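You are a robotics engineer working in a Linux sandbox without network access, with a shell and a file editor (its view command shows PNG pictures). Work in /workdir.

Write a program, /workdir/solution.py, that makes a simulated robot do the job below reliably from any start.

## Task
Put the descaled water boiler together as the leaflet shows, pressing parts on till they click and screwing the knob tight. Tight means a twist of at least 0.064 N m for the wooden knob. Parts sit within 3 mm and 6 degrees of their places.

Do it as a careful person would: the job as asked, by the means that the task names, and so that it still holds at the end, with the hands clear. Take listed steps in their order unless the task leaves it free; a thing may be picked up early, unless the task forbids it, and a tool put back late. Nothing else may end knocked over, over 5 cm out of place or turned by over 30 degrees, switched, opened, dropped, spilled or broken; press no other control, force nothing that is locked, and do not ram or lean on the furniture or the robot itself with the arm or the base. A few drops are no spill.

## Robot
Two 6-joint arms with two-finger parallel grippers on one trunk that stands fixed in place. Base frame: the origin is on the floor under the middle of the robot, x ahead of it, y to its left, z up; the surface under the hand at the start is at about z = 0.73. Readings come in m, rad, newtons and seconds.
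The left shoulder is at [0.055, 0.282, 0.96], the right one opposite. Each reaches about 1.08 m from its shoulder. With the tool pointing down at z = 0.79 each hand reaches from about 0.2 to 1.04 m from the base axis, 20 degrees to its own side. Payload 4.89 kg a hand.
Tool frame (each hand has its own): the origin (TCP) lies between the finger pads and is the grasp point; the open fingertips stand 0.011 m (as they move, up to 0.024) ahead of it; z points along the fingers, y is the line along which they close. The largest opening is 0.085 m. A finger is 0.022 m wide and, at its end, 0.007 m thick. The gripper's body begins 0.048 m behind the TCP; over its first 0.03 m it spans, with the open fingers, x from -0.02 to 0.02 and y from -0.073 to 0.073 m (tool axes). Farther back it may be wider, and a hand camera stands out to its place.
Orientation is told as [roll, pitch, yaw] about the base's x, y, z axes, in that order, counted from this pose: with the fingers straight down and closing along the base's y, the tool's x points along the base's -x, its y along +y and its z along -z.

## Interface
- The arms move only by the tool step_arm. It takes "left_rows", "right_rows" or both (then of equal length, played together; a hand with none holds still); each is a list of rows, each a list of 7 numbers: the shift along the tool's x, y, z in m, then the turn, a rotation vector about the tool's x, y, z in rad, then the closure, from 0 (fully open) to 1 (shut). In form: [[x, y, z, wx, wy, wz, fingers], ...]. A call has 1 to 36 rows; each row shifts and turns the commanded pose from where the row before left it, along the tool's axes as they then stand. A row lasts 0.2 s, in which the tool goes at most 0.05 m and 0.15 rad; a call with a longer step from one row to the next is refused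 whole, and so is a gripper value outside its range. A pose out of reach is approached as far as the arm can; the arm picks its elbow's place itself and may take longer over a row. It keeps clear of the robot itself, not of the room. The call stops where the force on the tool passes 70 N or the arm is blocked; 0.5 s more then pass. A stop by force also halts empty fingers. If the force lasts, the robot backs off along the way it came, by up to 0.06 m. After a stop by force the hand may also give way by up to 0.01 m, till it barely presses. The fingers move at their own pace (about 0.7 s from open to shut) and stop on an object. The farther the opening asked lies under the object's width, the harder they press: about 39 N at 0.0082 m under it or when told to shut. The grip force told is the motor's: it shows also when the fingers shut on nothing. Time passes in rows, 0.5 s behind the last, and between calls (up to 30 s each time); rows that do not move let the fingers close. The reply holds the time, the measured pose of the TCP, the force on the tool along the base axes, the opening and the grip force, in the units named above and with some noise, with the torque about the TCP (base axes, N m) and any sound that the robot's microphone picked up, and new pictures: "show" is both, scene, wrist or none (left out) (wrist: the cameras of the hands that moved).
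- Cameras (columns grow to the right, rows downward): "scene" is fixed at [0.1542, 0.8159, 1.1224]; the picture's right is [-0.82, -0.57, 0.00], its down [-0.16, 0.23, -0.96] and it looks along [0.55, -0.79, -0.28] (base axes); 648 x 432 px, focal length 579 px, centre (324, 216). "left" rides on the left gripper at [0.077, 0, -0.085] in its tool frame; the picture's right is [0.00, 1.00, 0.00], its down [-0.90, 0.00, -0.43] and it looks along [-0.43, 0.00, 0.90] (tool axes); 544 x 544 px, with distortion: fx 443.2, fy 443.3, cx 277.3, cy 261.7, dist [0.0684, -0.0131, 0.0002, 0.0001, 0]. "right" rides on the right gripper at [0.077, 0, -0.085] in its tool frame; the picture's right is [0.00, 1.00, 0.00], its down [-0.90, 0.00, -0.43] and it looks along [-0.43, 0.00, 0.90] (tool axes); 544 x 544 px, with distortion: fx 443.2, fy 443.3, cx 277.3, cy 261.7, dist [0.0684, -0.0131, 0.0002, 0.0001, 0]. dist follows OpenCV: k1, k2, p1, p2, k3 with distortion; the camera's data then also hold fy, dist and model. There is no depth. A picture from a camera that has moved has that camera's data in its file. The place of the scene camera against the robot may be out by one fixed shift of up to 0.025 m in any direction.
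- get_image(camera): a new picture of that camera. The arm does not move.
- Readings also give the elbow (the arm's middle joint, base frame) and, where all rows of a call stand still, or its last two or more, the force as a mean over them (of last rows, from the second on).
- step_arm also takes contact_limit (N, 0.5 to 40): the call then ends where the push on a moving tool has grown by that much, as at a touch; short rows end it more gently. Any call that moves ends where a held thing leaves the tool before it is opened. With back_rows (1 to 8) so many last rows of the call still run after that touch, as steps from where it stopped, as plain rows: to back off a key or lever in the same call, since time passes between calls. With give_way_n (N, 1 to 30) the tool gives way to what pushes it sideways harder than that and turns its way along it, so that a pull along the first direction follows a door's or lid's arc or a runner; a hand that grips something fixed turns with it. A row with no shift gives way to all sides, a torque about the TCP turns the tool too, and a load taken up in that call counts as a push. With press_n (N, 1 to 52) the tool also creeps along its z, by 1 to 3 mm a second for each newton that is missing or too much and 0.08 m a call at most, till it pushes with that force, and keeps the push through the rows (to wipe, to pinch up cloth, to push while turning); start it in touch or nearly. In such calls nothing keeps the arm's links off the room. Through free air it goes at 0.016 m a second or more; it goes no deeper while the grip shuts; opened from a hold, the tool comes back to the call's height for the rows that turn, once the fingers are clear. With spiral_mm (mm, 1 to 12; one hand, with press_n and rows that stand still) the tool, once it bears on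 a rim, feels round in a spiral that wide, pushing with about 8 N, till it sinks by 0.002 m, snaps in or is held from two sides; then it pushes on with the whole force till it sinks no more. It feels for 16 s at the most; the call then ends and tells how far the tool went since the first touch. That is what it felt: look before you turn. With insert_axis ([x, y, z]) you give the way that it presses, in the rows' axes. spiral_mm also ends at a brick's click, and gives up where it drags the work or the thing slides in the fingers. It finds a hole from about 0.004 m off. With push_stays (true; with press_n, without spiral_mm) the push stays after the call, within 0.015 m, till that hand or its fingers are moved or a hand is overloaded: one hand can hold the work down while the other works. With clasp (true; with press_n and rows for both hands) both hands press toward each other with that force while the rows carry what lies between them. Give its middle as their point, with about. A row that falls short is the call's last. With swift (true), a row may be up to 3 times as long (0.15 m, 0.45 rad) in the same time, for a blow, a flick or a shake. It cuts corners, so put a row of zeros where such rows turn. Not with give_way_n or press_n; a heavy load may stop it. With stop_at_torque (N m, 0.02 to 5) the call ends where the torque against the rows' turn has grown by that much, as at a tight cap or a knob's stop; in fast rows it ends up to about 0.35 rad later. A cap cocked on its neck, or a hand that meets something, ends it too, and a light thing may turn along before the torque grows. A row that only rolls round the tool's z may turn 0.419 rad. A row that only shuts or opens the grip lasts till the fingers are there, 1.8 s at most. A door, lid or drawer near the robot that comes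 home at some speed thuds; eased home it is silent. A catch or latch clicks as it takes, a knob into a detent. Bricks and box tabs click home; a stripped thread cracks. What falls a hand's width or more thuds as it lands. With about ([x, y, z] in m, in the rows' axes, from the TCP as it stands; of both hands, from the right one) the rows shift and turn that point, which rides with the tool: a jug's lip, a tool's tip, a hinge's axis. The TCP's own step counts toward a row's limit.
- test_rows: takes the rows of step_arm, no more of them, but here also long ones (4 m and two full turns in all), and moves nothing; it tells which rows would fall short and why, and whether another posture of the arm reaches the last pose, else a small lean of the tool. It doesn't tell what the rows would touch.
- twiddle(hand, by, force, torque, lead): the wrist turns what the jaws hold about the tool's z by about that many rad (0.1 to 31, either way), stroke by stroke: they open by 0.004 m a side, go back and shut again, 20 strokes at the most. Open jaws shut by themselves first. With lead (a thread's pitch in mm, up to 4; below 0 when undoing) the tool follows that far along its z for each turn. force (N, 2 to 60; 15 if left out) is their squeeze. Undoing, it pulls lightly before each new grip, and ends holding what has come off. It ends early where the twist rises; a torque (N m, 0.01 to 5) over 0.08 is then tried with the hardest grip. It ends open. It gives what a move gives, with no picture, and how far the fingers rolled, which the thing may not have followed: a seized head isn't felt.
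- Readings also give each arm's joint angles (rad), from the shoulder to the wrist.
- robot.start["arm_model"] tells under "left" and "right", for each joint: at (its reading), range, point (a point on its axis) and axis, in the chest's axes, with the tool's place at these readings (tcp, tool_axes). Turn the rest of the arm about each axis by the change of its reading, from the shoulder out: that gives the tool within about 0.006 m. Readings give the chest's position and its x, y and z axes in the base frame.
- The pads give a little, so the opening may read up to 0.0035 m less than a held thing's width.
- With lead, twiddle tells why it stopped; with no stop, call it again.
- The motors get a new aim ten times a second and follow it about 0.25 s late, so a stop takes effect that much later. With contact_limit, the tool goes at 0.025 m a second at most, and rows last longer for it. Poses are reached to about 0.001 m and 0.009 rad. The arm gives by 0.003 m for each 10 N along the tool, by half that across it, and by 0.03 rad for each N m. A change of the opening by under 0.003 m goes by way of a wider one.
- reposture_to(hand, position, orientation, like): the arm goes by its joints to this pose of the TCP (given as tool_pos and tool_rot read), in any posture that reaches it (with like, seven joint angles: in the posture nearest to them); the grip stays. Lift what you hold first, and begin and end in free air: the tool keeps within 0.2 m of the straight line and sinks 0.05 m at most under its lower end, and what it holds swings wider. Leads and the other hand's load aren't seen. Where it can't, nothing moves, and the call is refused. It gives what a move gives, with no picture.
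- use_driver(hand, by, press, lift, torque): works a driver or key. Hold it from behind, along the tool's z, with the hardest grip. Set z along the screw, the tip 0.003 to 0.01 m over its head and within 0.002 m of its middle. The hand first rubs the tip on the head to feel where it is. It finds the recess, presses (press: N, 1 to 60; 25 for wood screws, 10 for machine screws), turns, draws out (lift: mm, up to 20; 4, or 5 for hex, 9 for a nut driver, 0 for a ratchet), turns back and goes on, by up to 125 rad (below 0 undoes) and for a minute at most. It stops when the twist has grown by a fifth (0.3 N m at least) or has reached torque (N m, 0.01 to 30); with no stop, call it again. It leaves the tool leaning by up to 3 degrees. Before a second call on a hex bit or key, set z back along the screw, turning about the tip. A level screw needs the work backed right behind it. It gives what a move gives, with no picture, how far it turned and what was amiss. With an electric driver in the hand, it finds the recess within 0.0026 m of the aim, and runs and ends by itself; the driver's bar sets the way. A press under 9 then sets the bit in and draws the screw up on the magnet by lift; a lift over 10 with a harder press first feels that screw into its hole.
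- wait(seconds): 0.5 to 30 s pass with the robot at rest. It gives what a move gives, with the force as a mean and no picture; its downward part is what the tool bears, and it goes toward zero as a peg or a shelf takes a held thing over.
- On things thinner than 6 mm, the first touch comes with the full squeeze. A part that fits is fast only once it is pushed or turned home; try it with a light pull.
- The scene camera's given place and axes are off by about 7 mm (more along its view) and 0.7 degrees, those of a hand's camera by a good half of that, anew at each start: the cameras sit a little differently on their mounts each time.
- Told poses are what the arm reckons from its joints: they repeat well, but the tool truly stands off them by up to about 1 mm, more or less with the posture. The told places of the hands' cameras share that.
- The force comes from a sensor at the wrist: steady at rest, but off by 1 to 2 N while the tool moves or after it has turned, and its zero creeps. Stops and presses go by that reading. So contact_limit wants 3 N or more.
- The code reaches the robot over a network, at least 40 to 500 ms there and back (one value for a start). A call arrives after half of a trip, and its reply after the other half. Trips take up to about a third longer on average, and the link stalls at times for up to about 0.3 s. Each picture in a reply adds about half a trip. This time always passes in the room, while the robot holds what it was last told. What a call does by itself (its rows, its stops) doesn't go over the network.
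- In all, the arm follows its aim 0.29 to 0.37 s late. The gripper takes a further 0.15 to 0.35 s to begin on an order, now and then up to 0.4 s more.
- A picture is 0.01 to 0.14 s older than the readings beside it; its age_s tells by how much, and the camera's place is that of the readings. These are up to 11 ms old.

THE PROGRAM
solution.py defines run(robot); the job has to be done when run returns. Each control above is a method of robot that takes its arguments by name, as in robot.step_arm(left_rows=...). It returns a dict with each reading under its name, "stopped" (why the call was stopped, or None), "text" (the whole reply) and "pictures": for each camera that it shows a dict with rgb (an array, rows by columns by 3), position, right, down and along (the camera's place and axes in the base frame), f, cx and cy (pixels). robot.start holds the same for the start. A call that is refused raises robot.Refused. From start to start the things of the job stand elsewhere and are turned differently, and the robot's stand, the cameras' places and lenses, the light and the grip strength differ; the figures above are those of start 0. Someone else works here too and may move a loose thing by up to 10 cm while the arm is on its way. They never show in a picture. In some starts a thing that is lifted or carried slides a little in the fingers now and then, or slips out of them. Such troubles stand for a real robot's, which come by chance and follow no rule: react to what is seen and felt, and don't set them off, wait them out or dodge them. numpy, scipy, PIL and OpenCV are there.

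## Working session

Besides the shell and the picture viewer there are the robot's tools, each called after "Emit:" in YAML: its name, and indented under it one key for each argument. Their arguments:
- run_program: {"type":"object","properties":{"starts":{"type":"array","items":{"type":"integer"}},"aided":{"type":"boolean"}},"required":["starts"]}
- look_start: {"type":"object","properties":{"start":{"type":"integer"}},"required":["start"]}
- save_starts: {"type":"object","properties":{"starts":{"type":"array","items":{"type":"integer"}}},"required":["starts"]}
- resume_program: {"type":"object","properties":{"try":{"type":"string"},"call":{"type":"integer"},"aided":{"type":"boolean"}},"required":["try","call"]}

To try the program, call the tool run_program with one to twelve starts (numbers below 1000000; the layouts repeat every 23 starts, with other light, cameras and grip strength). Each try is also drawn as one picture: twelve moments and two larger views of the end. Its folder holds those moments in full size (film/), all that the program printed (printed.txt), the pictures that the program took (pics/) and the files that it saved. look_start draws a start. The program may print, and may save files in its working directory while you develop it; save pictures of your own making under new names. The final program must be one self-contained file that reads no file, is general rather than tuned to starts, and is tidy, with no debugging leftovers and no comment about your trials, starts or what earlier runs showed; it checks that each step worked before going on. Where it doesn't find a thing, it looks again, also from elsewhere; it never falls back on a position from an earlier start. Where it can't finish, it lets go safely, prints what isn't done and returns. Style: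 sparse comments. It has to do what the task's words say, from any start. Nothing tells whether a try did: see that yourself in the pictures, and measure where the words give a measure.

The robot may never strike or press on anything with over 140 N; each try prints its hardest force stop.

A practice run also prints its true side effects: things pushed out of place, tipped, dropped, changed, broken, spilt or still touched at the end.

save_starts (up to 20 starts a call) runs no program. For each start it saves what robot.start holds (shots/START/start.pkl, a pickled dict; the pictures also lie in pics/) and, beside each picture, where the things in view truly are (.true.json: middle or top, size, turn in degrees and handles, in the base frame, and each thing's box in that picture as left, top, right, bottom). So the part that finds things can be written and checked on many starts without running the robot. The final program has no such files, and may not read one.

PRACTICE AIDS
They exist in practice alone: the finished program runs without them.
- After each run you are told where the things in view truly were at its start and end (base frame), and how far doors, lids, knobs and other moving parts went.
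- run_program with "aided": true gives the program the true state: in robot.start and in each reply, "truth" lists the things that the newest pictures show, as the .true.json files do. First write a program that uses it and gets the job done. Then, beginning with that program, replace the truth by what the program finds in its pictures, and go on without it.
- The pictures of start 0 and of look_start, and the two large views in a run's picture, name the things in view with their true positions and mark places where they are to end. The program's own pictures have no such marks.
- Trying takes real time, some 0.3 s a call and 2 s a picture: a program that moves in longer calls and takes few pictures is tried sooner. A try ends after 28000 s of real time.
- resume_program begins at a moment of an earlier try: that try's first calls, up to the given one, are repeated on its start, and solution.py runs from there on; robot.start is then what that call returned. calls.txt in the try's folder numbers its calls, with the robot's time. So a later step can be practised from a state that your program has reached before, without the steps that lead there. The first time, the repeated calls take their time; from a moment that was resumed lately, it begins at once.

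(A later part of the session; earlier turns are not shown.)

```bash
cd /workdir && cat src/f_hand.py && cat final.sh build.sh res.sh
```

```text
# ---------------------------------------------------------------- arms

class Arm:
    """Closed-form kinematics in the elbow-up posture; the left arm is the right one mirrored."""

    def __init__(self, start, side):
        model = start["arm_model"][side]
        joints = [0, 1, 3, 4, 5, 6]
        point, axis = np.array(model["point"])[joints], np.array(model["axis"])[joints]
        self.flip = np.array([1.0, -1.0 if side == "left" else 1.0, 1.0])
        self.base = point[0] + start["chest position"]
        self.upper, self.fore = (norm(np.cross(point[i + 1] - point[i], axis[1])) for i in (1, 2))
        self.aside = abs((point[4] - point[0]) @ axis[1])
        self.wrist = abs((point[5] - point[3]) @ axis[4])
        self.tool = abs((model["tcp"] - point[4]) @ axis[5])
        self.low, self.high = np.array(model["range"])[joints].T + [[0.12], [-0.12]]
        self.low[[1, 2, 3, 4]] = -0.55, 0.4, 0.0, 0.5
        self.high[[0, 3, 4]] = 1.0, 3.8, 2.52
        self.tried = []

    def joints(self, T):
        p, x, z = (T[..., :3, 3] - self.base) * self.flip, T[..., :3, 0] * self.flip, T[..., :3, 2] * self.flip
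        w = p - self.tool * z
        q1 = np.arctan2(w[..., 1], w[..., 0]) - np.arcsin(np.minimum(self.aside / norm(w[..., :2]), 1))
        ahead = np.stack([np.cos(q1), np.sin(q1), 0 * q1], -1)
        side = np.cross(Z, ahead)
        link = unit(np.cross(z, side))
        w = w - self.wrist * link
        r, h = (w * ahead).sum(-1), w[..., 2]
        q3 = np.arccos(np.clip((r * r + h * h - self.upper ** 2 - self.fore ** 2) / (2 * self.upper * self.fore), -1, 1))
        q2 = np.arctan2(r, h) - np.arctan2(self.fore * np.sin(q3), self.upper + self.fore * np.cos(q3))
        q4 = q2 + q3 + np.arctan2(link[..., 2], (link * ahead).sum(-1))
        q5 = np.arccos(np.clip((z * side).sum(-1), -1, 1))
        q6 = np.arctan2((np.cross(x, link) * z).sum(-1), -(link * x).sum(-1))
        return np.stack([q1, q2, q3, q4, q5, q6], -1)

    def reaches(self, T):
        """Whether the pose is within the joints' limits and has not been tried twice in vain."""
        q = self.joints(T)
        tries = sum((norm((T - U)[..., :2, 3]) < 0.035) & (abs(T - U)[..., :3].max((-2, -1)) < 0.2) for U in self.tried)
        return ((q > self.low) & (q < self.high)).all(-1) & (tries < 2)

    def chain(self, q):
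        """Elbow, forearm's end, the two wrist joints and the tool's pose."""
        ahead = level(q[0])
        side = np.cross(Z, ahead)
        pitch = q[3] - q[1] - q[2]
        link = ahead * np.cos(pitch) + Z * np.sin(pitch)
        z = side * np.cos(q[4]) + np.cross(side, link) * np.sin(q[4])
        x = rot(z * q[5]) @ -link
        steps = [self.upper * (ahead * np.sin(q[1]) + Z * np.cos(q[1])),
                 self.fore * (ahead * np.sin(q[1] + q[2]) + Z * np.cos(q[1] + q[2])),
                 self.aside * side, self.wrist * link, self.tool * z]
        pts = self.base + np.cumsum(steps, 0) * self.flip
        x, z = x * self.flip, z * self.flip
        return pts[:4], pose(pts[4], np.column_stack([x, np.cross(z, x), z]))


class Load:
    """A part in a hand: its pose in the tool's frame, and where it was taken from."""

    def __init__(self, kind, held, width, origin):
        self.kind, self.held, self.width, self.origin = kind, held, width, origin


class Hand:
    def __init__(self, robot, side):
        self.robot, self.side = robot, side
        self.arm = Arm(robot.start, side)
        self.home = pose((0.4, 0.54 if side == "left" else -0.54, 1.08), DOWN)
        self.mount = Mount()
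        self.sounds, self.load = "", None
        self.read(robot.start)
        self.aim, self.opening = self.T, WIDE
        self.camera = inv(self.T) @ View(robot.start["pictures"][side], self.mount).told

    def read(self, reply):
        R = Rotation.from_euler("xyz", reply[self.side + "_tool_rot"]).as_matrix() @ DOWN
        self.T = pose(reply[self.side + "_tool_pos"], R)
        self.force = np.array(reply[self.side + "_wrist_force"])
        self.torque = np.array(reply[self.side + "_ft_torque"])
        self.gap = reply[self.side + "_finger_gap"]
        self.stopped = reply["stopped"] or ""
        self.sounds += str(reply.get("heard") or "")
        self.reply = reply  #DEV

    def rows(self, targets, step=0.048, turn=0.145):
        closure = np.clip(1 - self.opening / WIDE, 0, 1)
        rows, T = [], self.aim
        for target in targets:
            d, w = target[:3, 3] - T[:3, 3], rotvec(inv(T) @ target)
            n = int(np.ceil(max(norm(d) / step, norm(w) / turn, 1)))
            rows += [[*(d @ T[:3, :3] @ rot(w * i / n) / n), *(w / n), closure] for i in range(n)]
            T = target
        return np.array(rows).tolist()

    def arrive(self, target):
        """Keeps track of the commanded pose, round which the measured one scatters."""
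        if self.stopped:
            way = unit(target[:3, 3] - self.aim[:3, 3])
            target = shifted(target, way * (way @ (self.T - target)[:3, 3]))
        off, twist = (self.T - target)[:3, 3], rotvec(inv(target) @ self.T)
        share = 0.4 if norm(off) < 2 * MM and norm(twist) < 0.015 else 1
        self.aim = shifted(target, share * off) @ pose(R=rot(share * twist))

    def move(self, *targets, step=0.048, turn=0.145, **options):
        """Gives why the move was stopped, if it was."""
        rows = self.rows(targets, step, turn)
        for i in range(0, len(rows), 36):
            self.read(self.robot.step_arm(**{self.side + "_rows": rows[i:i + 36]}, **options))
            if self.stopped:
                break
        log_move(self, targets[-1], rows, options)  #DEV
        self.arrive(targets[-1])
        if "press_n" in options:
            self.aim = self.T if self.stopped else shifted(self.T, -0.4 * MM * options["press_n"] * Z)
        if self.load and ("left the tool" in self.stopped or self.gap < 0.3 * self.load.width):
            name, self.load = self.load.kind.name, None
            raise Trouble(f"the {name} slipped out of the fingers")
        return self.stopped

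    def fingers(self, opening):
        self.opening = min(opening, WIDE)
        self.move(self.aim)

    def bulk(self):
        gaps = sorted((round(self.gap, 3), round(self.opening or self.gap, 3)))
        load = [apply(self.load.held, self.load.kind.shape.corners)] if self.load else []
        return np.vstack([*gripper_points(*gaps), *load])

    def carried(self):
        return [(self.load.kind.shape, self.T @ self.load.held)] if self.load else []

    def look(self):
        view = View(self.robot.get_image(camera=self.side)["pictures"][self.side], self.mount)
        view.tool, view.gap, view.told = self.T, self.gap, self.T @ self.camera
        view.between_fingers(self.T, self.gap)
        view.screens += self.carried()
        return view
#!/bin/bash
cd /workdir; cat src/*.py | grep -v '#DEV$' > solution.py
#!/bin/bash
cd /workdir; cat src/*.py "$@" > solution.py
#!/bin/bash
# res.sh RUN START CALL experiment.py : builds a solution that goes on from a marked state
cd /workdir; f=$(ls $(printf "runs/%03d_start%s/state_%03d_" $1 $2 $3)*.pk | head -1); echo $f
python3 -c "
import sys,base64,zlib
print('STATE =', repr(base64.b64encode(zlib.compress(open('$f','rb').read())).decode())); print('_calls[0] =', $3)" > /tmp/state.py
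./build.sh dev/rec.py /tmp/state.py $4
```

```bash
cd /workdir && cat src/i_bench.py src/a_base.py
```

```text
# ---------------------------------------------------------------- what is where

class Bench:
    def __init__(self, robot):
        self.robot = robot
        self.hands = [Hand(robot, side) for side in ("left", "right")]
        self.body = self.table = self.area = self.standing = None
        self.boards, self.views, self.fitted, self.snags = [], [], [], []
        self.loose = {}
        self.far = 0.7

    def whole(self, shape=BODY):
        return Group([(shape, pose())] + [(kind.shape, kind.seat) for kind in self.fitted])

    def boiler(self, shape=BODY):
        return [] if self.body is None else [(self.whole(shape), self.body)]

    def parts(self, without=None):
        standing = [(kind.shape, shifted(self.body @ kind.seat, kind.entry * Z)) for kind in KINDS if kind is self.standing]
        return [(kind.shape, T) for kind, T in self.loose.items() if kind is not without] + standing

    def aboard(self, kind):
        """Whether a loose part lies on the boiler, at or near its place."""
        off = apply(self.loose[kind], kind.shape.middle) - apply(self.body @ kind.seat, kind.shape.middle)
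        return norm(off[:2]) < 0.06 and off[2] > -0.02

    def ground(self, without=None):
        return Ground(self.boards + self.boiler(BULK) + self.parts(without) + self.snags, self.far)

    def level_at(self, point):
        if point[2] > TABLE + 0.12:
            return TABLE + (0.149 if LID in self.fitted else 0.14)
        on_board = any(outside(apply(T, shape.corners), point) < 0 for shape, T in self.boards)
        return BOARD_TOP if on_board else TABLE

    def levels_near(self, point):
        return {self.level_at(point + 0.012 * level(a)) for a in np.arange(8) * np.pi / 4}

    def handiest(self, point):
        return min(self.hands, key=lambda hand: norm(hand.arm.base - point))

    def other(self, hand):
        return self.hands[hand is self.hands[0]]

    def go(self, hand, goal, alone=True):
        if alone:
            self.park(self.other(hand))
        if hand.move(*self.ground().path(hand.arm, hand.aim, goal, hand.bulk())):
            raise Trouble(f"the {hand.side} hand was stopped on its way")
        if norm((hand.T - goal)[:3, 3]) > 2 * MM:
            hand.move(goal, contact_limit=6)
        if norm((hand.T - goal)[:3, 3]) > 8 * MM:
            hand.arm.tried += [goal, goal]
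            raise Trouble(f"the {hand.side} hand fell short")

    def park(self, *hands):
        for hand in sorted(hands, key=lambda hand: -hand.T[2, 3]):
            if norm((hand.T - hand.home)[:3, 3]) > 0.03:
                self.go(hand, hand.home, alone=False)

    def survey(self, shift=0.0):
        """Pictures of the whole table, both hands sweeping side by side."""
        self.views = []
        for (x, way), y in itertools.product(((0.72, 1), (0.56, -1), (0.4, 1)), (-0.21, 0, 0.21)):
            goals = [pose((x + shift, way * y + side, 1.08), DOWN) for side in (0.22, -0.22)]
            rows = {}
            for hand, goal in zip(self.hands, goals):
                hand.opening = 0 if hand.load else WIDE
                rows[hand.side + "_rows"] = hand.rows([goal])
            n = max(map(len, rows.values()))
            reply = self.robot.step_arm(**{name: r + [[0.0] * 6 + r[0][6:]] * (n - len(r)) for name, r in rows.items()})
            for hand, goal in zip(self.hands, goals):
                hand.read(reply)
                hand.arrive(goal)
                self.views.append(hand.look())

    def take_stock(self):
        """Finds the boiler, the boards and the loose parts in the survey's pictures."""
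        score, T = find_body(self.whole(), self.views)
        if score < 0.3:
            raise Trouble("the body is not to be seen")
        self.body = T
        self.boards = find_boards(self.views, self.boiler(BULK))
        note('boards', [show(T) for _, T in self.boards], 'body', round(score, 2), show(self.body))  #DEV
        if self.area is None:
            self.area = np.vstack([apply(T, shape.corners) for shape, T in self.boards])
            self.far = np.mean([T[0, 3] for _, T in self.boards]) + 0.13
        self.loose = {}
        taken = [*self.fitted, self.standing] + [hand.load.kind for hand in self.hands if hand.load]
        for kind in (FILTER, TUBE, LID, HANDLE, KNOB, LENS, COVER):
            if kind not in taken:
                self.spot(kind, self.views)

    def first_look(self):
        self.survey()
        for i in (0, 1):
            find_mount(self.views[i::2])
        self.table = find_table(self.views)
        self.take_stock()
        for hand in self.hands[::-1]:
            self.body = calibrate(self.see_body(hand, 3), self.body)

    def look_round(self, shift=0.0):
        self.park(*self.hands)
        self.survey(shift)
        self.take_stock()

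    def spot(self, kind, views, shun=()):
        """Looks for the part in the pictures and notes where it lies."""
        self.loose.pop(kind, None)
        screens = self.boiler(BULK) + self.parts()
        spots = candidates(kind, views, TABLE + 0.02, screens, self.table, self.area)
        if kind is TUBE:
            spots = [apply(T, PEG + 0.05 * Z) for shape, T in self.boards if shape is LID_BOARD] + spots
        if kind in SMALL and (HANDLE in self.fitted or LID in self.fitted):
            outline = apply(self.body, self.whole().corners)
            spots += candidates(kind, views, TABLE + 0.16, (), outline, outline)[:2]
        top = 0.33
        for point in spots:
            near = seeing(views, point, self.boiler(BULK))
            if top > 0.55 or not near or any(norm((point - p)[:2]) < 0.02 for p in shun):
                continue
            span = 0.3 * np.ptp(kind.shape.corners, axis=0).max() + 0.008
            fits = identify(kind, point, [self.level_at(point)], near, span, self.boiler(BULK))
            score, T = max(fits, key=lambda fit: fit[0])
            score *= colour_match(kind, T, near) * (1 if len(near) > 1 else 0.85)
            note('spot', kind.name, point, round(score, 2), len(near))  #DEV
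            if score > top:
                top, self.loose[kind] = score, T

    def close_views(self, hand, point, rise, count):
        """Pictures of a point from several sides."""
        ground, pts = self.ground(), np.vstack(gripper_points(WIDE, WIDE))
        ahead, options, views = unit((point - hand.arm.base) * (1, 1, 0)), [], []
        roll, around = hand.arm.joints(hand.T)[5], apply(inv(self.body), point + ring(0, 0.015, 0, 1)[0])
        for lean, turn in itertools.product((0, 0.3, 0.6), np.arange(16) * np.pi / 8):
            R = rot(np.cross(ahead, Z) * lean) @ rot(Z * turn) @ DOWN
            T = pose(point - rise * R[:, 2], R)
            lift = max(0.03 - ground.room(apply(T, pts)), ground.intrusion(apply(T, pts)), 0)
            T = shifted(T, lift * Z)
            if hand.arm.reaches(np.array([T, shifted(T, 0.06 * Z)])).all():
                eye = (T @ hand.camera)[:3, 3]
                hidden = point[2] < TABLE + 0.1 and self.whole().hides(around, apply(inv(self.body), eye)).mean() > 0.3
                options.append((3 * lean + 8 * lift + 3 * hidden + 0.15 * abs(hand.arm.joints(T)[5] - roll), T, eye))
        if not options:
            raise Trouble(f"the {hand.side} hand cannot get a view")
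        hand.opening = WIDE
        for _ in range(count):
            _, T, _ = min(options, key=lambda o: o[0] + 25 * sum(max(0.115 - norm(o[2] - v.eye), 0) for v in views))
            self.go(hand, T)
            views.append(hand.look())
        return views

    def onlooker(self, hand):
        """Brings the other hand to where its camera shows the top and the bottom of the part in this one."""
        other, ground, pts = self.other(hand), self.ground(), np.vstack(gripper_points(WIDE, WIDE))
        (shape, T), = hand.carried()
        point = (apply(T, shape.middle) + apply(self.body, BODY.middle)) / 2
        busy, options = arm_balls(hand.arm, hand.T), []
        leans = [0 * Z] + [lean * level(a) for lean in (0.3, 0.6) for a in np.arange(8) * np.pi / 4]
        for lean, turn, distance in itertools.product(leans, np.arange(12) * np.pi / 6, (0.29, 0.35, 0.42)):
            R = rot(lean) @ rot(Z * turn) @ DOWN
            ray = R @ other.camera[:3, :3] @ unit((0, -0.15, 1))
            tool = pose(point - distance * ray - R @ other.camera[:3, 3], R)
            if ground.room(apply(tool, pts)) > 0.03 and tool[2, 3] > TABLE + 0.18 and other.arm.reaches(tool):
                spare = clearance(arm_balls(other.arm, tool), busy)
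                cost = strain(other.arm, tool, ground) + 8 * distance + 3 * (ray @ T[:3, 1]) ** 2 + 30 * max(0.07 - spare, 0)
                if spare > 0.04 and cost < np.inf:
                    options.append((-cost, (cost, tool)))
        screens = Group([(Shape(plain=finger_blocks(hand.gap) + palm_blocks()), hand.T), (BULK, self.body)])
        ranked = []
        for cost, tool in best(options, 60):
            eye = (tool @ other.camera)[:3, 3]
            edges = shape.outline(apply(inv(T), eye))[0]
            heights = edges[~screens.hides(apply(T, edges), eye), 2] - shape.middle[2]
            ranked.append((-cost - sum(60 / (15 + (s * heights > 0.03).sum()) for s in (-1, 1)), tool))
        other.opening = WIDE
        for tool in best(ranked, 20):
            if all(clearance(arm_balls(other.arm, via), busy) > 0.02 for via in ground.path(other.arm, other.aim, tool, pts)):
                self.go(other, tool, alone=False)
                return other
        return hand

    def track_body(self, views, enough=0.42):
        """Updates the boiler's pose if it is still about where it was."""
        whole = self.whole()

        def fit(T):
            T = refine(whole, T, views, (2, 2, 0.01, 0.01, 0.01, 1.5), (8, 5, 3, 2, 1.5))
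            return support(whole, T, views), T

        score, T = fit(self.body)
        if score < 0.5:
            tries = [scan(whole, self.body @ pose(R=rot(Z * a * DEG)), views, 0.014, MM) for a in range(-24, 25, 3)]
            score, T = max([(score, T), *map(fit, best(tries, 2))], key=lambda pair: pair[0])
        note('body', views[0].name, round(score, 2), ((T - self.body)[:2, 3] / MM).round(1), round(rotvec(inv(self.body) @ T)[2] / DEG, 1))  #DEV
        keep(views, BODY, T)  #DEV
        if score > enough:
            self.body = T
        return score > enough

    def see_body(self, hand, count=2):
        for shift in (0.0, -0.05, None):
            views = self.close_views(hand, self.body[:3, 3] + 0.14 * Z, 0.11, count)
            if self.track_body(views):
                return views
            if shift is not None:
                self.look_round(shift)
        raise Trouble("the body is not to be seen")

    def inspect(self, kind, enough):
        """Measures from close by how the part lies; gives how well it shows, or 0 if it is not there."""
        point, aboard = apply(self.loose[kind], kind.shape.middle), self.aboard(kind)
        views = self.close_views(self.handiest(point), point, 0.05 + 0.6 * np.ptp(kind.shape.corners, axis=0).max(), 2)
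        fits = []
        if aboard:
            for view in views:
                view.screens.append((kind.shape, self.loose[kind]))
            self.track_body(views, 0.35)
            fits = near_seat(kind, self.body @ kind.seat, views, self.boiler())
        if kind in SMALL or not aboard:
            fits += identify(kind, point, self.levels_near(point), views, 0.008, self.boiler())
        if 0.25 < max(score for score, _ in fits) < 0.52:
            fits += askew(kind.shape, fits, views, self.boiler())
        score, T = max(fits, key=lambda fit: fit[0])
        note('close', kind.name, views[0].name, sorted({(round(a, 2), round(U[2, 2], 1)) for a, U in fits})[::-1][:2], round(colour_match(kind, T, views), 2), show(T), against_truth(kind, T))  #DEV
        keep(views, kind.shape, T)  #DEV
        if score * colour_match(kind, T, views) > (0.52 if aboard and kind is LID else enough):
            self.loose[kind] = T
            return score
        self.spot(kind, views)
        return 0

    def see_part(self, kind):
        """Finds the part; if it is not where it was, looks over the whole table again, and on the boiler."""
        for shift, enough in ((None, 0.48), (0.0, 0.46), (-0.05, 0.42), (0.04, 0.38)):
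            if shift is not None:
                self.look_round(shift)
            shun = []
            while kind in self.loose and len(shun) < 3:
                shun.append(apply(self.loose[kind], kind.shape.middle))
                if score := self.inspect(kind, enough):
                    return score
                if kind not in self.loose and shift is not None:
                    self.spot(kind, self.views, shun)
            if shift is not None:
                self.loose[kind] = self.body @ kind.seat
                if score := self.inspect(kind, enough) or kind in self.loose and self.inspect(kind, enough):
                    return score
        raise Lost(f"the {kind.name} is not to be found")
"""Puts the water boiler together: filter, steam tube, handle, switch cover, lamp lens, lid, knob."""
import contextlib
import functools
import itertools

import cv2
import numpy as np
from scipy import ndimage
from scipy.spatial import ConvexHull
from scipy.spatial.transform import Rotation

MM = 1e-3
DEG = np.pi / 180
X, Y, Z = np.eye(3)
DOWN = np.diag([-1.0, 1.0, -1.0])
TABLE = 0.73
BOARD_TOP = TABLE + 8 * MM
WIDE = 0.085


class Trouble(Exception):
    """A step did not work out; it can be tried again."""


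class Lost(Exception):
    """The job cannot be finished."""


# ---------------------------------------------------------------- poses

def unit(v):
    v = np.asarray(v, float)
    return v / np.maximum(np.linalg.norm(v, axis=-1, keepdims=True), 1e-12)


def norm(v):
    return np.linalg.norm(v, axis=-1)


def rot(vec):
    return cv2.Rodrigues(np.asarray(vec, float))[0]


def rotvec(R):
    return Rotation.from_matrix(R[:3, :3]).as_rotvec()


def pose(p=(0, 0, 0), R=None):
    T = np.eye(4)
    T[:3, 3] = p
    if R is not None:
        T[:3, :3] = R
    return T


def inv(T):
    return pose(-T[:3, :3].T @ T[:3, 3], T[:3, :3].T)


def apply(T, pts):
    return np.asarray(pts, float) @ T[:3, :3].T + T[:3, 3]


def shifted(T, d):
    return pose(T[:3, 3] + d, T[:3, :3])


def turned(T, vec, about):
    R = rot(vec)
    return pose(R @ (T[:3, 3] - about) + about, R @ T[:3, :3])


def frame(z, y):
    z = unit(z)
    y = unit(y - z * np.dot(y, z))
    return np.column_stack([np.cross(y, z), y, z])


def swing(a, b):
    """The shortest turn that takes direction a to b, as a rotation vector."""
    a, b = unit(a), unit(b)
    axis = np.cross(a, b)
    if norm(axis) < 1e-9 and a @ b < 0:
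        return np.pi * unit(np.cross(a, X if abs(a[0]) < 0.9 else Y))
    return unit(axis) * np.arctan2(norm(axis), a @ b)


def heading(v):
    return np.arctan2(v[1], v[0])


def level(a):
    return np.array([np.cos(a), np.sin(a), 0.0])
```

```bash
cd /workdir && cat src/c_parts.py src/h_grip.py src/g_room.py
```

```text
def body_shape():
    blocks = [box((54, 81.8), (-10.7, 10.7), (104.5, 122)), box((61, 81.8), (-10.7, 10.7), (9, 30))]
    lines = [rectangle((67.55, 76.45), (-6.4, 6.4), z) for z in (30, 122)]
    lines.append([(-49, 21.5, 139.2), (-79.2, 0, 139.2), (-49, -21.5, 139.2)])
    for s in (-1, 1):
        blocks.append(box((-47.8, -34.1), (13.9 * s, 22.5 * s), (58, 107.8)))
        lines += [[(x, 13.9 * s, 60), (x, 13.9 * s, 106)] for x in (-41.3, -37.3)]
    return Shape(blocks, [(0, WALL)], lines, [(0, 61.2, 22.5), (30, 2.6, 35.2)], [RIM],
                 [[(-78, 0, 138.5), (-52, 19, 138.5), (-52, -19, 138.5), (-56, 0, 105)]], gap=1.5)


def filter_shape():
    plate = [(x, s * y, z) for x in (-1.75, 1.75) for s in (-1, 1) for y, z in ((18, 65.6), (18, 2.2), (15.8, 0))]
    mesh = [[(x, y, z) for y, z, _ in rectangle((-14.1, 14.1), (6.6, 46.9), 0)] for x in (-1.75, 1.75)]
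    return Shape([plate, box((1.75, 20), (-7, 7), (49.7, 62))], lines=mesh)


def handle_shape():
    sides = [[(61, 122.2), (61, 140), (119.2, 140), (119.2, 122.2)],
             [(119.2, 140), (127.1, 140), (134.9, 132.5), (138.8, 117.5), (119.2, 110)],
             [(138.8, 117.5), (119.2, 110), (135.8, 54.5), (118.4, 62)],
             [(135.8, 54.5), (118.4, 62), (116.9, 30.2), (105.5, 44.7)],
             [(116.9, 30.2), (105.5, 44.7), (66.7, 30.2), (66.7, 44.7)]]
    pegs = [box((68.1, 75.9), (-5.8, 5.8), zs) for zs in ((107.6, 122.2), (13.2, 30.2))]
    return Shape([slab(s, 12) for s in sides] + pegs, lines=[rectangle((93.7, 116.3), (-6.3, 6.3), 140)],
                 rings=[(75.7, 4, 140)], gap=1.5)


def turned_shape(profile, rings, gap=1.2):
    return Shape(lathes=[(0, [(0, profile[0][1]), *profile, (0, profile[-1][1])])], rings=[(0, r, z) for r, z in rings],
                 gap=gap, smooth=True)


def board_shape(holders, **marks):
    return Shape([box((-135, 135), (-145, 145), (0, 8)), *holders], gap=3, **marks)


def finger_tip(gap):
    """How far the fingertips stand ahead of the TCP at this opening."""
    return np.sqrt(0.05715 ** 2 - (gap / 2 - 0.0049) ** 2) - 0.0326


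def pad_shape(gap):
    z, lines, plain = finger_tip(gap) / MM + 0.15, [], []
    for s in (-1, 1):
        inner, seam, outer = (s * (gap / MM / 2 + d) for d in (-0.05, 1.5, 6.55))
        lines += [[(11, seam, z - 4), (11, seam, z - 37.4), (11, outer, z - 37.4), (11, outer, z - 4)],
                  [(7, inner, z), (-7, inner, z)], [(-11, inner, z - 4), (-11, inner, z - 37.4)],
                  [(9.6, inner, z - 1.4), (9.6, outer, z - 1.4)]]
        plain.append(box((-11, 11), (inner, outer), (z - 37.4, z - 4)))
    return Shape(lines=lines, plain=plain, gap=0.9)


def finger_blocks(gap):
    y, z = gap / MM / 2, finger_tip(gap) / MM
    link = [(x, v, w) for half, v, w in ((14, y + 1, z - 36), (14, y + 33, z - 41), (20, 8, -70), (14, 64 + y / 4, -72))
            for x in (-half, half)]
    finger = [box((-11, 11), (y, y + 6.8), (z - 38, z)), box((-8, 8), (y + 6, y + 13), (z - 38, z - 6.5)), np.array(link)]
    return finger + [block * (1, -1, 1) for block in finger]


def palm_blocks():
    barrel = np.vstack([ring(0, 40, z, 10)[0] for z in (-102, -200)])
    camera = slab([(63, -95), (89, -84), (99, -105), (75, -116), (30, -135)], 16)
    return [box((-20, 20), (-38, 38), (-102, -48)), box((-20, 20), (-75, 75), (-93, -70)),
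            box((-56, -30), (-20, 20), (-120, -83)), barrel, camera]


class Side:
    """A place to grip a part: its middle, the closing line, the width, and the half sizes of the bearing patch."""

    def __init__(self, middle, across, width, half, up=Z, cost=0):
        self.T, self.width, self.cost = pose(np.array(middle) * MM, frame(up, across)), width * MM, cost
        xs, zs = (np.linspace(-h, h, min(2 * int(h) + 1, 15)) for h in half)
        self.patch = box(xs, [0], zs) * MM


class Kind:
    """A part, in mm and degrees.

    seat: its place in the body's frame; it meets that place entry higher up, coming in from aside.
    spins: how many turns about its z look alike; rests: the sides it can lie on, handiest first.
    floor, lean: the lowest level of the fingers and the greatest lean of the tool while it goes on.
    press: where the fingertips press it home; slack: how high over its seat it may be let go.
    drop: how far the fingers may reach under it when it is laid down.
    tint: log(red / green), log(blue / green), their leeway, and whether it is lighter or darker than its ground.
    """

    def __init__(self, name, shape, seat, entry, spins, rests, sides, floor, lean, tint, press, slack=0, aside=0, drop=-1):
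        self.name, self.shape, self.seat = name, shape, pose(np.array(seat) * MM)
        self.spins = [pose(R=rot(Z * 2 * np.pi * i / spins)) for i in range(spins)]
        self.round = spins > 2
        self.rests, self.sides, self.tint = unit(rests), sides, tint
        self.entry, self.aside, self.floor, self.lean = entry * MM, aside * MM, floor * MM, lean * DEG
        self.press, self.slack, self.drop = np.array(press) * MM, slack * MM, drop * MM
        self.size = np.median(np.ptp(shape.corners, axis=0))


WALL = [(0, 12), (63.6, 12), (63.6, 22.5), (61.1, 22.5), (54.5, 127), (53, 128.9), (51.5, 128), (59, 24), (0, 24)]
RIM = (51.4, 138.1, 2.3)
BODY = body_shape()
ROUND = Shape(lathes=[(0, WALL)], rings=[(0, 61.2, 22.5)], hoops=[RIM], gap=1.5)
BULK = Shape(lathes=[(0, [(0, 0), (64, 0), (64, 23), (61, 23), (58, 70), (55, 141), (0, 141)])],
             plain=[block / MM for block in BODY.blocks])
LID_BOARD = board_shape([box((-96, -44), (-9, 9), (8, 28))], lines=[rectangle((-88.6, -51.4), (-2.4, 2.4), 28)],
                        plain=[box((-74.5, -65.5), (-93.5, -84.5), (8, 26))])
HANDLE_BOARD = board_shape([box((-83, -57), (-88, -52), (8, 16)), box((39, 61), (-81, -59), (8, 16))],
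                           lines=[rectangle((-76.3, -63.7), (-81.3, -58.7), 16)])
PEG = np.array([-70, -89, 8]) * MM

FILTER = Kind("scale filter", filter_shape(), seat=(-39.3, 0, 62), entry=46, spins=1,
              rests=[(0.93, 0, -0.36), -X, (0.52, 0.85, 0), (0.52, -0.85, 0)],
              sides=[Side((0, 0, 55), Y, 36, (0, 10)), Side((13, 0, 56), Y, 14, (6, 5), cost=0.3),
                     Side((0, 0, 32.8), Z, 65.6, (15, 0), X, 0.5)],
              floor=44, lean=50, tint=(-0.45, 0.38, 0.25, 0), press=(5.3, 0, 65.6), slack=38, drop=6)
TUBE = Kind("steam tube", turned_shape([(6.8, 0), (6.8, 103)], [(6.8, 0), (6.8, 103), (4.2, 103)]),
            seat=(30, 0, 23), entry=13, spins=24, rests=[-Z, X], sides=[Side((0, 0, 94), Y, 13.6, (0, 8))],
            floor=84, lean=5, tint=(0, -0.08, 0.16, 1), press=(0, 0, 103))
HANDLE = Kind("handle", handle_shape(), seat=(0, 0, 0), entry=18, aside=28, spins=1, rests=[Y, -Y],
              sides=[Side((127.8, 0, 82), X, 19.5, (11, 11), (0.03, 0, 1)), Side((98, 0, 131.1), Z, 17.8, (11, 11), X, 1)],
              floor=40, lean=50, tint=(-0.03, 0, 0.25, -1), press=(72, 0, 140))
COVER = Kind("switch cover", Shape([box((-13, 13), (-7.9, 7.9), (9.5, 18.5)), box((-10.8, 10.8), (-5.6, 5.6), (0.2, 9.5))]),
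             seat=(105, 0, 131), entry=9, spins=2, rests=[-Z, Y, X, Z],
             sides=[Side((0, 0, 14), Y, 16.8, (12, 4)), Side((0, 0, 14), X, 26.4, (7, 4), cost=0.2)],
             floor=7, lean=60, tint=(-0.03, 0, 0.16, 1), press=(0, 0, 19), slack=3.5)
LENS = Kind("lamp lens", turned_shape([(3, 0), (3.5, 1), (3.5, 8), (6.6, 8), (6.6, 17.8), (5, 19.1), (2.5, 20)],
                                      [(3, 0), (6.6, 8)], 1),
            seat=(75.7, 0, 132), entry=8, spins=24, rests=[-Z, X, Z], sides=[Side((0, 0, 13.2), Y, 14, (0, 4))],
            floor=6, lean=60, tint=(0.8, -0.95, 0.45, 0), press=(0, 0, 20), slack=3.5)
LID = Kind("lid", turned_shape([(44.7, 7), (44.7, 0), (47, 0), (49.5, 3.5), (49.5, 7), (53.7, 7), (53.7, 11.2), (35, 17),
                                (13.9, 18), (13.9, 28), (2.5, 28), (2.5, 36.6)],
                               [(44.7, 0), (53.7, 7), (53.7, 11.2), (13.9, 18), (13.9, 28), (2.5, 36.6)]),
           seat=(0, 0, 133), entry=7, spins=24, rests=[-Z, (0.445, 0, 0.896)],
           sides=[Side((0, 0, 23), Y, 27.8, (0, 4)), Side((0, 46.7, 3), Y, 5.5, (8, 2), cost=4)],
           floor=19, lean=5, tint=(-0.03, 0, 0.25, -1), press=(0, 0, 36.6))
KNOB = Kind("knob", turned_shape([(9.8, 0), (10, 2), (14.7, 10), (14.7, 21.5), (14.1, 22.6)], [(2.9, 0), (14.1, 22.6)]),
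            seat=(0, 0, 161), entry=9, spins=24, rests=[-Z, X, Z, (0.87, 0, -0.49)],
            sides=[Side((0, 0, 15.7), Y, 29.6, (0, 5))],
            floor=8, lean=5, tint=(0.34, -0.52, 0.16, 0), press=(0, 0, 22.6))
KINDS = [FILTER, TUBE, HANDLE, COVER, LENS, LID, KNOB]
SMALL = [COVER, LENS, KNOB]


# ---------------------------------------------------------------- choosing grips

PLAY = 9 * MM


@functools.cache
def holds(side, tilt, flip):
    """Tool poses in the part's frame, those whose pads bear best first, each with its cost."""
    R = rot(Y * tilt * DEG) @ DOWN @ rot(Z * np.pi * flip)
    tips = box(np.arange(-20, 21), [0], np.arange(-8, 20, 0.5)) * MM
    q = side.patch @ R - tips[:, None]
    inside = np.minimum(11 * MM - abs(q[..., 0]), 13 * MM - abs(q[..., 2] + 13 * MM))
    bearing = np.clip(inside / (2 * MM) + 0.25, 0, 1).mean(1)
    costs = side.cost + 2.5 * (1 - bearing) + 20 * abs(tips[:, 0]) + 10 * tips[:, 2]
    order = [i for i in np.argsort(costs) if bearing[i] > 0.25]
    return side.T[:3, :3] @ R, apply(side.T, (tips[order] - finger_tip(side.width) * Z) @ R.T), costs[order]


class Grip:
    def __init__(self, cost, part, hold, width):
        self.cost, self.part, self.hold, self.width = cost, part, hold, width
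        self.tool = part @ hold
        self.tips, self.rest = gripper_points(width, width + PLAY)

    def clear_of(self, ground, tool):
        return ground.room(apply(tool, self.tips), ground.near) > 0.8 * MM and ground.room(apply(tool, self.rest)) > 4 * MM


def depth_along(kind, down):
    return (kind.shape.corners @ down).max()


def grips(kind, T, ground, down, depth, lean):
    """Ways to take the part and set it down with its side down lowest, the gripper reaching depth that way at most."""
    found = []
    spins = kind.spins[:12] if kind.round and abs(down[2]) > 0.99 else kind.spins
    if kind.round and abs(T[2, 2]) < 0.9:
        T = T @ pose(R=rot(Z * heading(T[2, :2])))
    for spin, side, tilt, flip in itertools.product(spins, kind.sides, range(-180, 180, 15), (0, 1)):
        part = T @ spin
        R, places, costs = holds(side, tilt, flip)
        now, then = -part[2, :3] @ R, down @ R
        if now[2] < np.cos(63 * DEG) or then[2] < np.cos(lean + DEG) or max(abs(now[1]), abs(then[1])) > 0.45:
            continue
        pts = np.vstack(gripper_points(side.width, side.width + PLAY))
        allowed = np.ones(len(places), bool)
        for d, limit in ((-part[2, :3], depth_along(kind, -part[2, :3]) - MM), (down, depth)):
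            allowed &= places @ d + (pts @ (d @ R)).max() < limit
        awkward = 0.6 * (np.arccos(min(now[2], 1)) ** 3 + np.arccos(min(then[2], 1)) ** 3) + 4 * (now[1] ** 2 + then[1] ** 2)
        apart = pts[(abs(pts[:, 1]) > side.width / 2 + 2 * MM) | (pts[:, 2] < -0.03)]
        apart = np.vstack([apart - now * up for up in np.arange(0, 0.031, 0.003)])
        allowed = np.flatnonzero(allowed)
        for i in (*allowed[:120:4], *allowed[120::17]):
            grip = Grip(costs[i] + awkward, part, pose(places[i], R), side.width)
            if grip.clear_of(ground, grip.tool) and not kind.shape.meets(apply(grip.hold, apart)):
                grip.cost += 0.4 * (ground.room(apply(grip.tool, grip.tips)) < 0)
                found.append(grip)
                break
    return sorted(found, key=lambda g: g.cost)


def strain(arm, tool, ground):
    """How unhandy this tool pose is for the arm; infinite where it cannot be had."""
    if not arm.reaches(np.array([tool, shifted(tool, max(TABLE + 0.24 - tool[2, 3], 0.05) * Z)])).all():
        return np.inf
    q, links = arm.joints(tool), arm_points(arm, tool)
    if ground.room(links) < 0.01:
        return np.inf
    cloud = np.vstack([links, apply(tool, gripper_points(0.02, 0.03)[1])])
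    return (12 * ground.intrusion(cloud) + 0.01 * q[5] ** 4 + 0.3 * (q[4] - np.pi / 2) ** 2 + 0.6 * max(1.5 - q[2], 0) ** 2
            + 0.5 * max(-tool[2, 0], 0))


def stop_short(kind, tool, width):
    """How far above its seat the part has to stay for the opening gripper, given in the body's frame, to keep clear."""
    pts = apply(tool, np.vstack(gripper_points(width, width + PLAY)))
    tops = 0.141 * (norm(pts[:, :2]) < 0.06 if kind is HANDLE else norm(pts[:, :2]) > 0.047)
    if kind is LENS:
        tops[outside(apply(COVER.seat, COVER.shape.corners), pts) < 4 * MM] = 0.152
    return max((tops - pts[:, 2]).max(), -0.01)


class Plan:
    """Which hand takes a part how, and where to: its seat, or a handier place on the table."""

    def __init__(self, cost=np.inf, hand=None, grip=None, goal=None, direct=True):
        self.cost, self.hand, self.grip, self.goal, self.direct = cost, hand, grip, goal, direct


def takes(hands, options, ground):
    found = ((grip.cost + strain(hand.arm, grip.tool, ground), hand, grip) for grip in options for hand in hands)
    return sorted(itertools.islice((take for take in found if take[0] < np.inf), 100), key=lambda take: take[0])


def direct_plan(kind, T, hands, ground, body):
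    plan = Plan()
    for cost, hand, grip in takes(hands, grips(kind, T, ground, -Z, -kind.floor, kind.lean), ground):
        for spin in kind.spins[::2 if kind.round else 1] if cost < plan.cost else ():
            tool = kind.seat @ spin @ grip.hold
            blind = BODY.hides(apply(kind.seat, [1.2 * kind.entry * Z]), (tool @ hand.camera)[:3, 3] + kind.entry * Z)[0]
            total = cost + strain(hand.arm, body @ tool, ground) + 0.3 * (blind and kind is not HANDLE)
            if total < plan.cost and stop_short(kind, tool, grip.width) < kind.slack:
                plan = Plan(total, hand, grip, kind.seat @ spin)
    return plan


def lifts_onto(kind, T, hands, ground, down):
    return takes(hands, grips(kind, T, ground, down, depth_along(kind, down) + kind.drop, 60 * DEG), ground)[:30]


def work_left(kind, T, hands, ground, body):
    """About what it will cost to get a part that lies at T into its place."""
    if kind is LID and T[2, 2] < 0:
        return righting_plan(T, hands, ground, [T[:3, 3] * (1, 1, 0) + BOARD_TOP * Z]).cost
    cost = min(direct_plan(kind, T, hands, ground, body).cost, 14)
    for extra, down in zip((3, 6), kind.rests):
        if cost > extra and -T[2, :3] @ down < 0.9 and kind is not HANDLE:
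            cost = min([cost] + [extra + take[0] for take in lifts_onto(kind, T, hands, ground, down)])
        if -T[2, :3] @ down > 0.9:
            break
    return cost


def detour_plan(kind, T, hands, ground, body, spots):
    """The best way to lay the part down elsewhere: on a handier side, or as it lies but turned."""
    plan, now = Plan(), np.argmin(kind.rests @ T[2, :3])
    for down in kind.rests[sorted({0, min(1, len(kind.rests) - 1), now})]:
        options = lifts_onto(kind, T, hands, ground, down)
        upright = kind.round and abs(down[2]) > 0.99
        for spot in spots:
            onward = None
            for yaw in np.arange(12) * np.pi / 6:
                there = resting(kind, down, yaw, spot, spot[2])
                puts = [(cost + strain(hand.arm, there @ grip.hold, ground), hand, grip) for cost, hand, grip in options
                        if cost + 1 < plan.cost and grip.clear_of(ground, shifted(there @ grip.hold, (kind.drop + MM) * Z))]
                cost, hand, grip = min(puts, key=lambda put: put[0], default=(np.inf, None, None))
                if cost + 1 < plan.cost:
                    if onward is None or not upright:
                        onward = work_left(kind, there, hands, ground, body)
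                    if cost + onward + 1 < plan.cost:
                        plan = Plan(cost + onward + 1, hand, grip, there, False)
    return plan


def righting_plan(T, hands, ground, spots):
    """Takes the overturned lid by its raised edge and leans it the other way, so that it settles upright."""
    plan, across, inward = Plan(), unit((0.3, 0, 0.95)), unit((-0.95, 0, 0.3))
    opened = np.vstack([pts - back * Z for pts in gripper_points(0.014, WIDE) for back in (0, 0.02)])
    for turn, way in itertools.product(range(-90, 91, 30), (-1, 1)):
        hold = pose((32 * MM, 0, 10.8 * MM) - finger_tip(0.014) * inward, frame(inward, way * across))
        grip = Grip(abs(turn) / 60, T @ pose(R=rot(Z * (heading(T[2, :2]) + turn * DEG))), hold, 0.014)
        if not all(grip.clear_of(ground, grip.tool @ pose(-back * Z)) for back in (0, 0.03)):
            continue
        for (cost, hand, _), spot, yaw in itertools.product(takes(hands, [grip], ground), spots, np.arange(12) * np.pi / 6):
            there = resting(LID, -X - Z, yaw, spot - 0.025 * level(yaw), spot[2])
            cost += strain(hand.arm, there @ hold, ground)
            if cost < plan.cost and ground.room(apply(there @ hold, opened)) > 2 * MM:
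                plan = Plan(cost, hand, grip, there, False)
    return plan


def stacked(tool):
    """Whether one finger stands over the other."""
    return abs(tool[2, 1]) > 0.55


def way_out(tool):
    return -tool[:3, 2] if stacked(tool) else Z


# ---------------------------------------------------------------- free room

@functools.lru_cache
def gripper_points(width, opening):
    """The fingertips as they close from opening to width, and the rest of the gripper, in the tool's frame."""
    inner, outer, tip = width / MM / 2, opening / MM / 2, finger_tip(width) / MM
    outline = [(s * x, tip - back) for s in (-1, 1) for x, back in ((7, 0), (9.9, 1.1), (11, 4), (11, 38))]
    tips = [np.array([(x, s * y, z) for x, z in outline for y in (inner, outer + 6.8)]) for s in (-1, 1)]
    fingers = finger_blocks(opening)
    return skin(tips + fingers[1::3], 3), skin(palm_blocks() + fingers[2::3], 11)


def arm_points(arm, T):
    """The undersides of the forearm and the wrist."""
    joints = arm.chain(arm.joints(T))[0]
    centres = np.vstack([joints[1:]] + [dotted(a, b, 0.05)[0] for a, b in zip(joints, joints[1:])])
    under = np.vstack([ring(0, r, z, 0.03)[0] for r, z in ((0.025, -0.06), (0.06, -0.03))])
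    return (centres[:, None] + under).reshape(-1, 3)


def arm_balls(arm, T):
    """Centres and radii of balls that cover the arm and its gripper."""
    joints = np.vstack([arm.base, arm.chain(arm.joints(T))[0], apply(T, -0.15 * Z)])
    links = np.vstack([joints] + [dotted(a, b, 0.05)[0] for a, b in zip(joints, joints[1:])])
    hand = apply(T, [(0, 0, -0.1), (0.07, 0, -0.1), (-0.02, 0, -0.1), *box([0], (-0.035, 0.035), (-0.07, -0.01))])
    return np.vstack([links, hand]), np.repeat([0.062, 0.042], [len(links), len(hand)])


def clearance(a, b):
    return (norm(a[0][:, None] - b[0]) - a[1][:, None] - b[1]).min()


class Ground:
    """How high things stand on the table, on a grid of 1 mm. Unmodelled things stand beyond x = far."""

    CORNER = np.array([0.0, -0.95])

    def __init__(self, things, far):
        self.far = far
        heights = np.zeros((1400, 1900), np.uint8)
        pieces = [apply(T, piece) for shape, T in things for piece in shape.pieces]
        for piece in sorted(pieces, key=lambda p: p[:, 2].max()):
            top = int(np.clip(np.ceil((piece[:, 2].max() - TABLE) / MM - 0.3), 0, 255))
            cv2.fillConvexPoly(heights, cv2.convexHull(np.int32((piece[:, :2] - self.CORNER)[:, ::-1] / MM + 0.5)), top)
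        self.near, self.wide = (cv2.dilate(heights, cv2.getStructuringElement(cv2.MORPH_ELLIPSE, (n, n))) for n in (5, 17))

    def height(self, pts, grid):
        cells = np.clip(np.rint((pts[..., :2] - self.CORNER) / MM).astype(int), 0, np.array(grid.shape) - 1)
        return TABLE + grid[cells[..., 0], cells[..., 1]] * MM

    def room(self, pts, grid=None):
        return (pts[..., 2] - self.height(pts, self.wide if grid is None else grid)).min(-1)

    def intrusion(self, pts):
        """How deep the points dip into the space where the unmodelled things may be."""
        beyond = pts[pts[:, 0] > self.far]
        return (TABLE + np.minimum(1.7 * (beyond[:, 0] - self.far), 0.28) - beyond[:, 2]).max(initial=0)

    def open_spots(self, area):
        """The roomiest flat spot in each third of the area."""
        pts = box(*(np.arange(area[:, i].min(), area[:, i].max(), 5 * MM) for i in (0, 1)), [0])
        pts[:, 2] = self.height(pts, self.near)
        flat = cv2.distanceTransform(np.uint8(self.wide == self.near), cv2.DIST_L2, 5)
        free = cv2.distanceTransform(np.uint8(self.near < 10), cv2.DIST_L2, 5)
        low = cv2.distanceTransform(np.uint8(self.near < 50), cv2.DIST_L2, 5)
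        room = self.height(pts, np.minimum(np.minimum(2.5 * flat, free), 0.7 * low)) - TABLE
        room = np.minimum(np.minimum(room, -2 * outside(area, pts)), 0.08) - 0.1 * pts[:, 0]
        third = np.digitize(pts[:, 1], np.percentile(pts[:, 1], (33, 67)))
        return [pts[np.where(third == i, room, -1).argmax()] for i in range(3)]

    def path(self, arm, start, goal, pts, margin=0.02):
        """Poses along the joints' straight way, raised over whatever is in between."""
        a, b = arm.joints(start), arm.joints(goal)
        rough = [arm.chain(q)[1] for q in np.linspace(a, b, 9)]
        steps = [inv(p) @ q for p, q in zip(rough, rough[1:])]
        n = 8 * max(max(norm(s[:3, 3]) / 0.042, norm(rotvec(s)) / 0.14) for s in steps)
        poses = [arm.chain(q)[1] for q in np.linspace(a, b, int(n) + 2)]
        clouds = [np.vstack([apply(T, pts), arm_points(arm, T)]) for T in poses]
        depth = np.array([self.intrusion(c) for c in clouds])
        lifts = np.maximum([margin - self.room(c) for c in clouds], depth - np.linspace(depth[0], depth[-1], len(depth)))
        if norm((goal - start)[:2, 3]) > 0.1:
            lifts = np.maximum(lifts, [TABLE + 0.155 - c[:, 2].min() for c in clouds])
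        z = np.array([T[2, 3] for T in poses]) + ndimage.maximum_filter1d(np.maximum(lifts, 0), 3)
        z = np.minimum(np.maximum.accumulate(z), np.maximum.accumulate(z[::-1])[::-1])
        return [shifted(T, (h - T[2, 3]) * Z) for T, h in zip(poses, z)] + [goal]
```

```bash
cd /workdir && cat dev/rec.py
```

```text
import pickle, time
np.set_printoptions(precision=4, suppress=True, linewidth=200, legacy='1.25')
NM = dict(zip(KINDS, ['scale filter', 'steam tube', 'water boiler handle', 'switch cover', 'lamp lens', 'water boiler lid', 'wooden knob']))
_look = Hand.look
_n = [0]; _truth = {}; _t = [0.0]; _log = []; _kept = []
def look(self):
    v = _look(self)
    picture, truth = v.picture, _last[0].get('truth')
    _truth.update({t['name']: t for t in truth or []})
    d = dict(picture); d['rgb'] = cv2.imencode('.png', d['rgb'])[1]
    pickle.dump(dict(pic=d, side=self.side, tool=self.T, gap=self.gap, camera=self.camera, offset=self.mount.offset, truth=truth), open(f'v{_n[0]:03d}.pkl', 'wb'))
    v.name = _n[0]; _n[0] += 1
    return v
Hand.look = look
def note(*a):
    if not _log: _log.append(open('log.txt', 'w'))
    print(f'{_t[0]:.0f}', *a, file=_log[0], flush=True)
def show(T): return f"{T[:3,3]} {Rotation.from_matrix(T[:3,:3]).as_euler('ZYZ',degrees=True).round(1) if T[2,2] < 0.9999 else round(heading(T[:3,0]) / DEG, 1)}"
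def log_move(h, target, rows, options):
    _t[0] = h.reply['time_s']
    note('   mv', h.side[0], len(rows), options.get('contact_limit', ''), h.T[:3, 3], 'err', ((h.T - target)[:3, 3] / MM).round(1), round(1000 * norm(rotvec(inv(target) @ h.T))), 'F', h.force.round(0), 'gap', round(h.gap / MM, 1), h.stopped[11:75], h.reply.get('heard') or '')
def against_truth(kind, T):
    t = _truth.get(NM[kind])
    return '' if t is None else f"TRUTH {((apply(T, kind.shape.middle) - t['centre']) / MM).round(1)} tilt {np.arccos(np.clip(T[2, 2], -1, 1)) / DEG:.1f}/{t['tilt']}"
def keep(views, shape, T, others=()):
    name = next((k.name for k in KINDS if k.shape is shape), 'body')
    _kept.extend((v.name, name, T, v.mount.offset) for v in views)
    pickle.dump(_kept, open('kept.pk', 'wb'))
def verdict(job):
    print('fitted', len(job.fitted), 'pics', _n[0], 'cpu', round(time.process_time()))
def after(job, hand, kind):
    pass
import io, base64, zlib
_calls = [0]; _last = [{}]
class Counted:
    def __init__(self, robot): self._r = robot
    def __getattr__(self, name):
        a = getattr(self._r, name)
        if name in ('start', 'Refused'): return a
        def call(**kw):
            _calls[0] += 1
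            _last[0] = a(**kw)
            return _last[0]
        return call
def _globals(): return {k: v for k, v in globals().items() if isinstance(v, (Kind, Shape)) or (isinstance(v, type) and v.__module__ == __name__)}
def mark(job, tag, *extra):
    ids = {id(v): k for k, v in _globals().items()}; ids[id(job.robot)] = 'robot'; ids[id(job.views)] = 'views'
    for h in job.hands: ids[id(h.reply)] = 'reply'
    with open(f'state_{_calls[0]:03d}_{tag}.pk', 'wb') as f:
        p = pickle.Pickler(f); p.persistent_id = lambda o: ids.get(id(o)); p.dump((job, extra))
def unmark(robot, text):
    g = dict(_globals(), robot=Counted(robot), views=[], reply=robot.start)
    u = pickle.Unpickler(io.BytesIO(zlib.decompress(base64.b64decode(text)))); u.persistent_load = g.__getitem__
    return u.load()
_run, _attempt, _insert = run, Job.attempt, Job.insert
def run(robot): _run(Counted(robot))
def attempt(self, kind):
    mark(self, 'attempt_' + kind.name.split()[-1], kind); return _attempt(self, kind)
def insert(self, hand, seat):
    mark(self, 'insert_' + hand.load.kind.name.split()[-1], hand, seat); return _insert(self, hand, seat)
Job.attempt, Job.insert = attempt, insert
```

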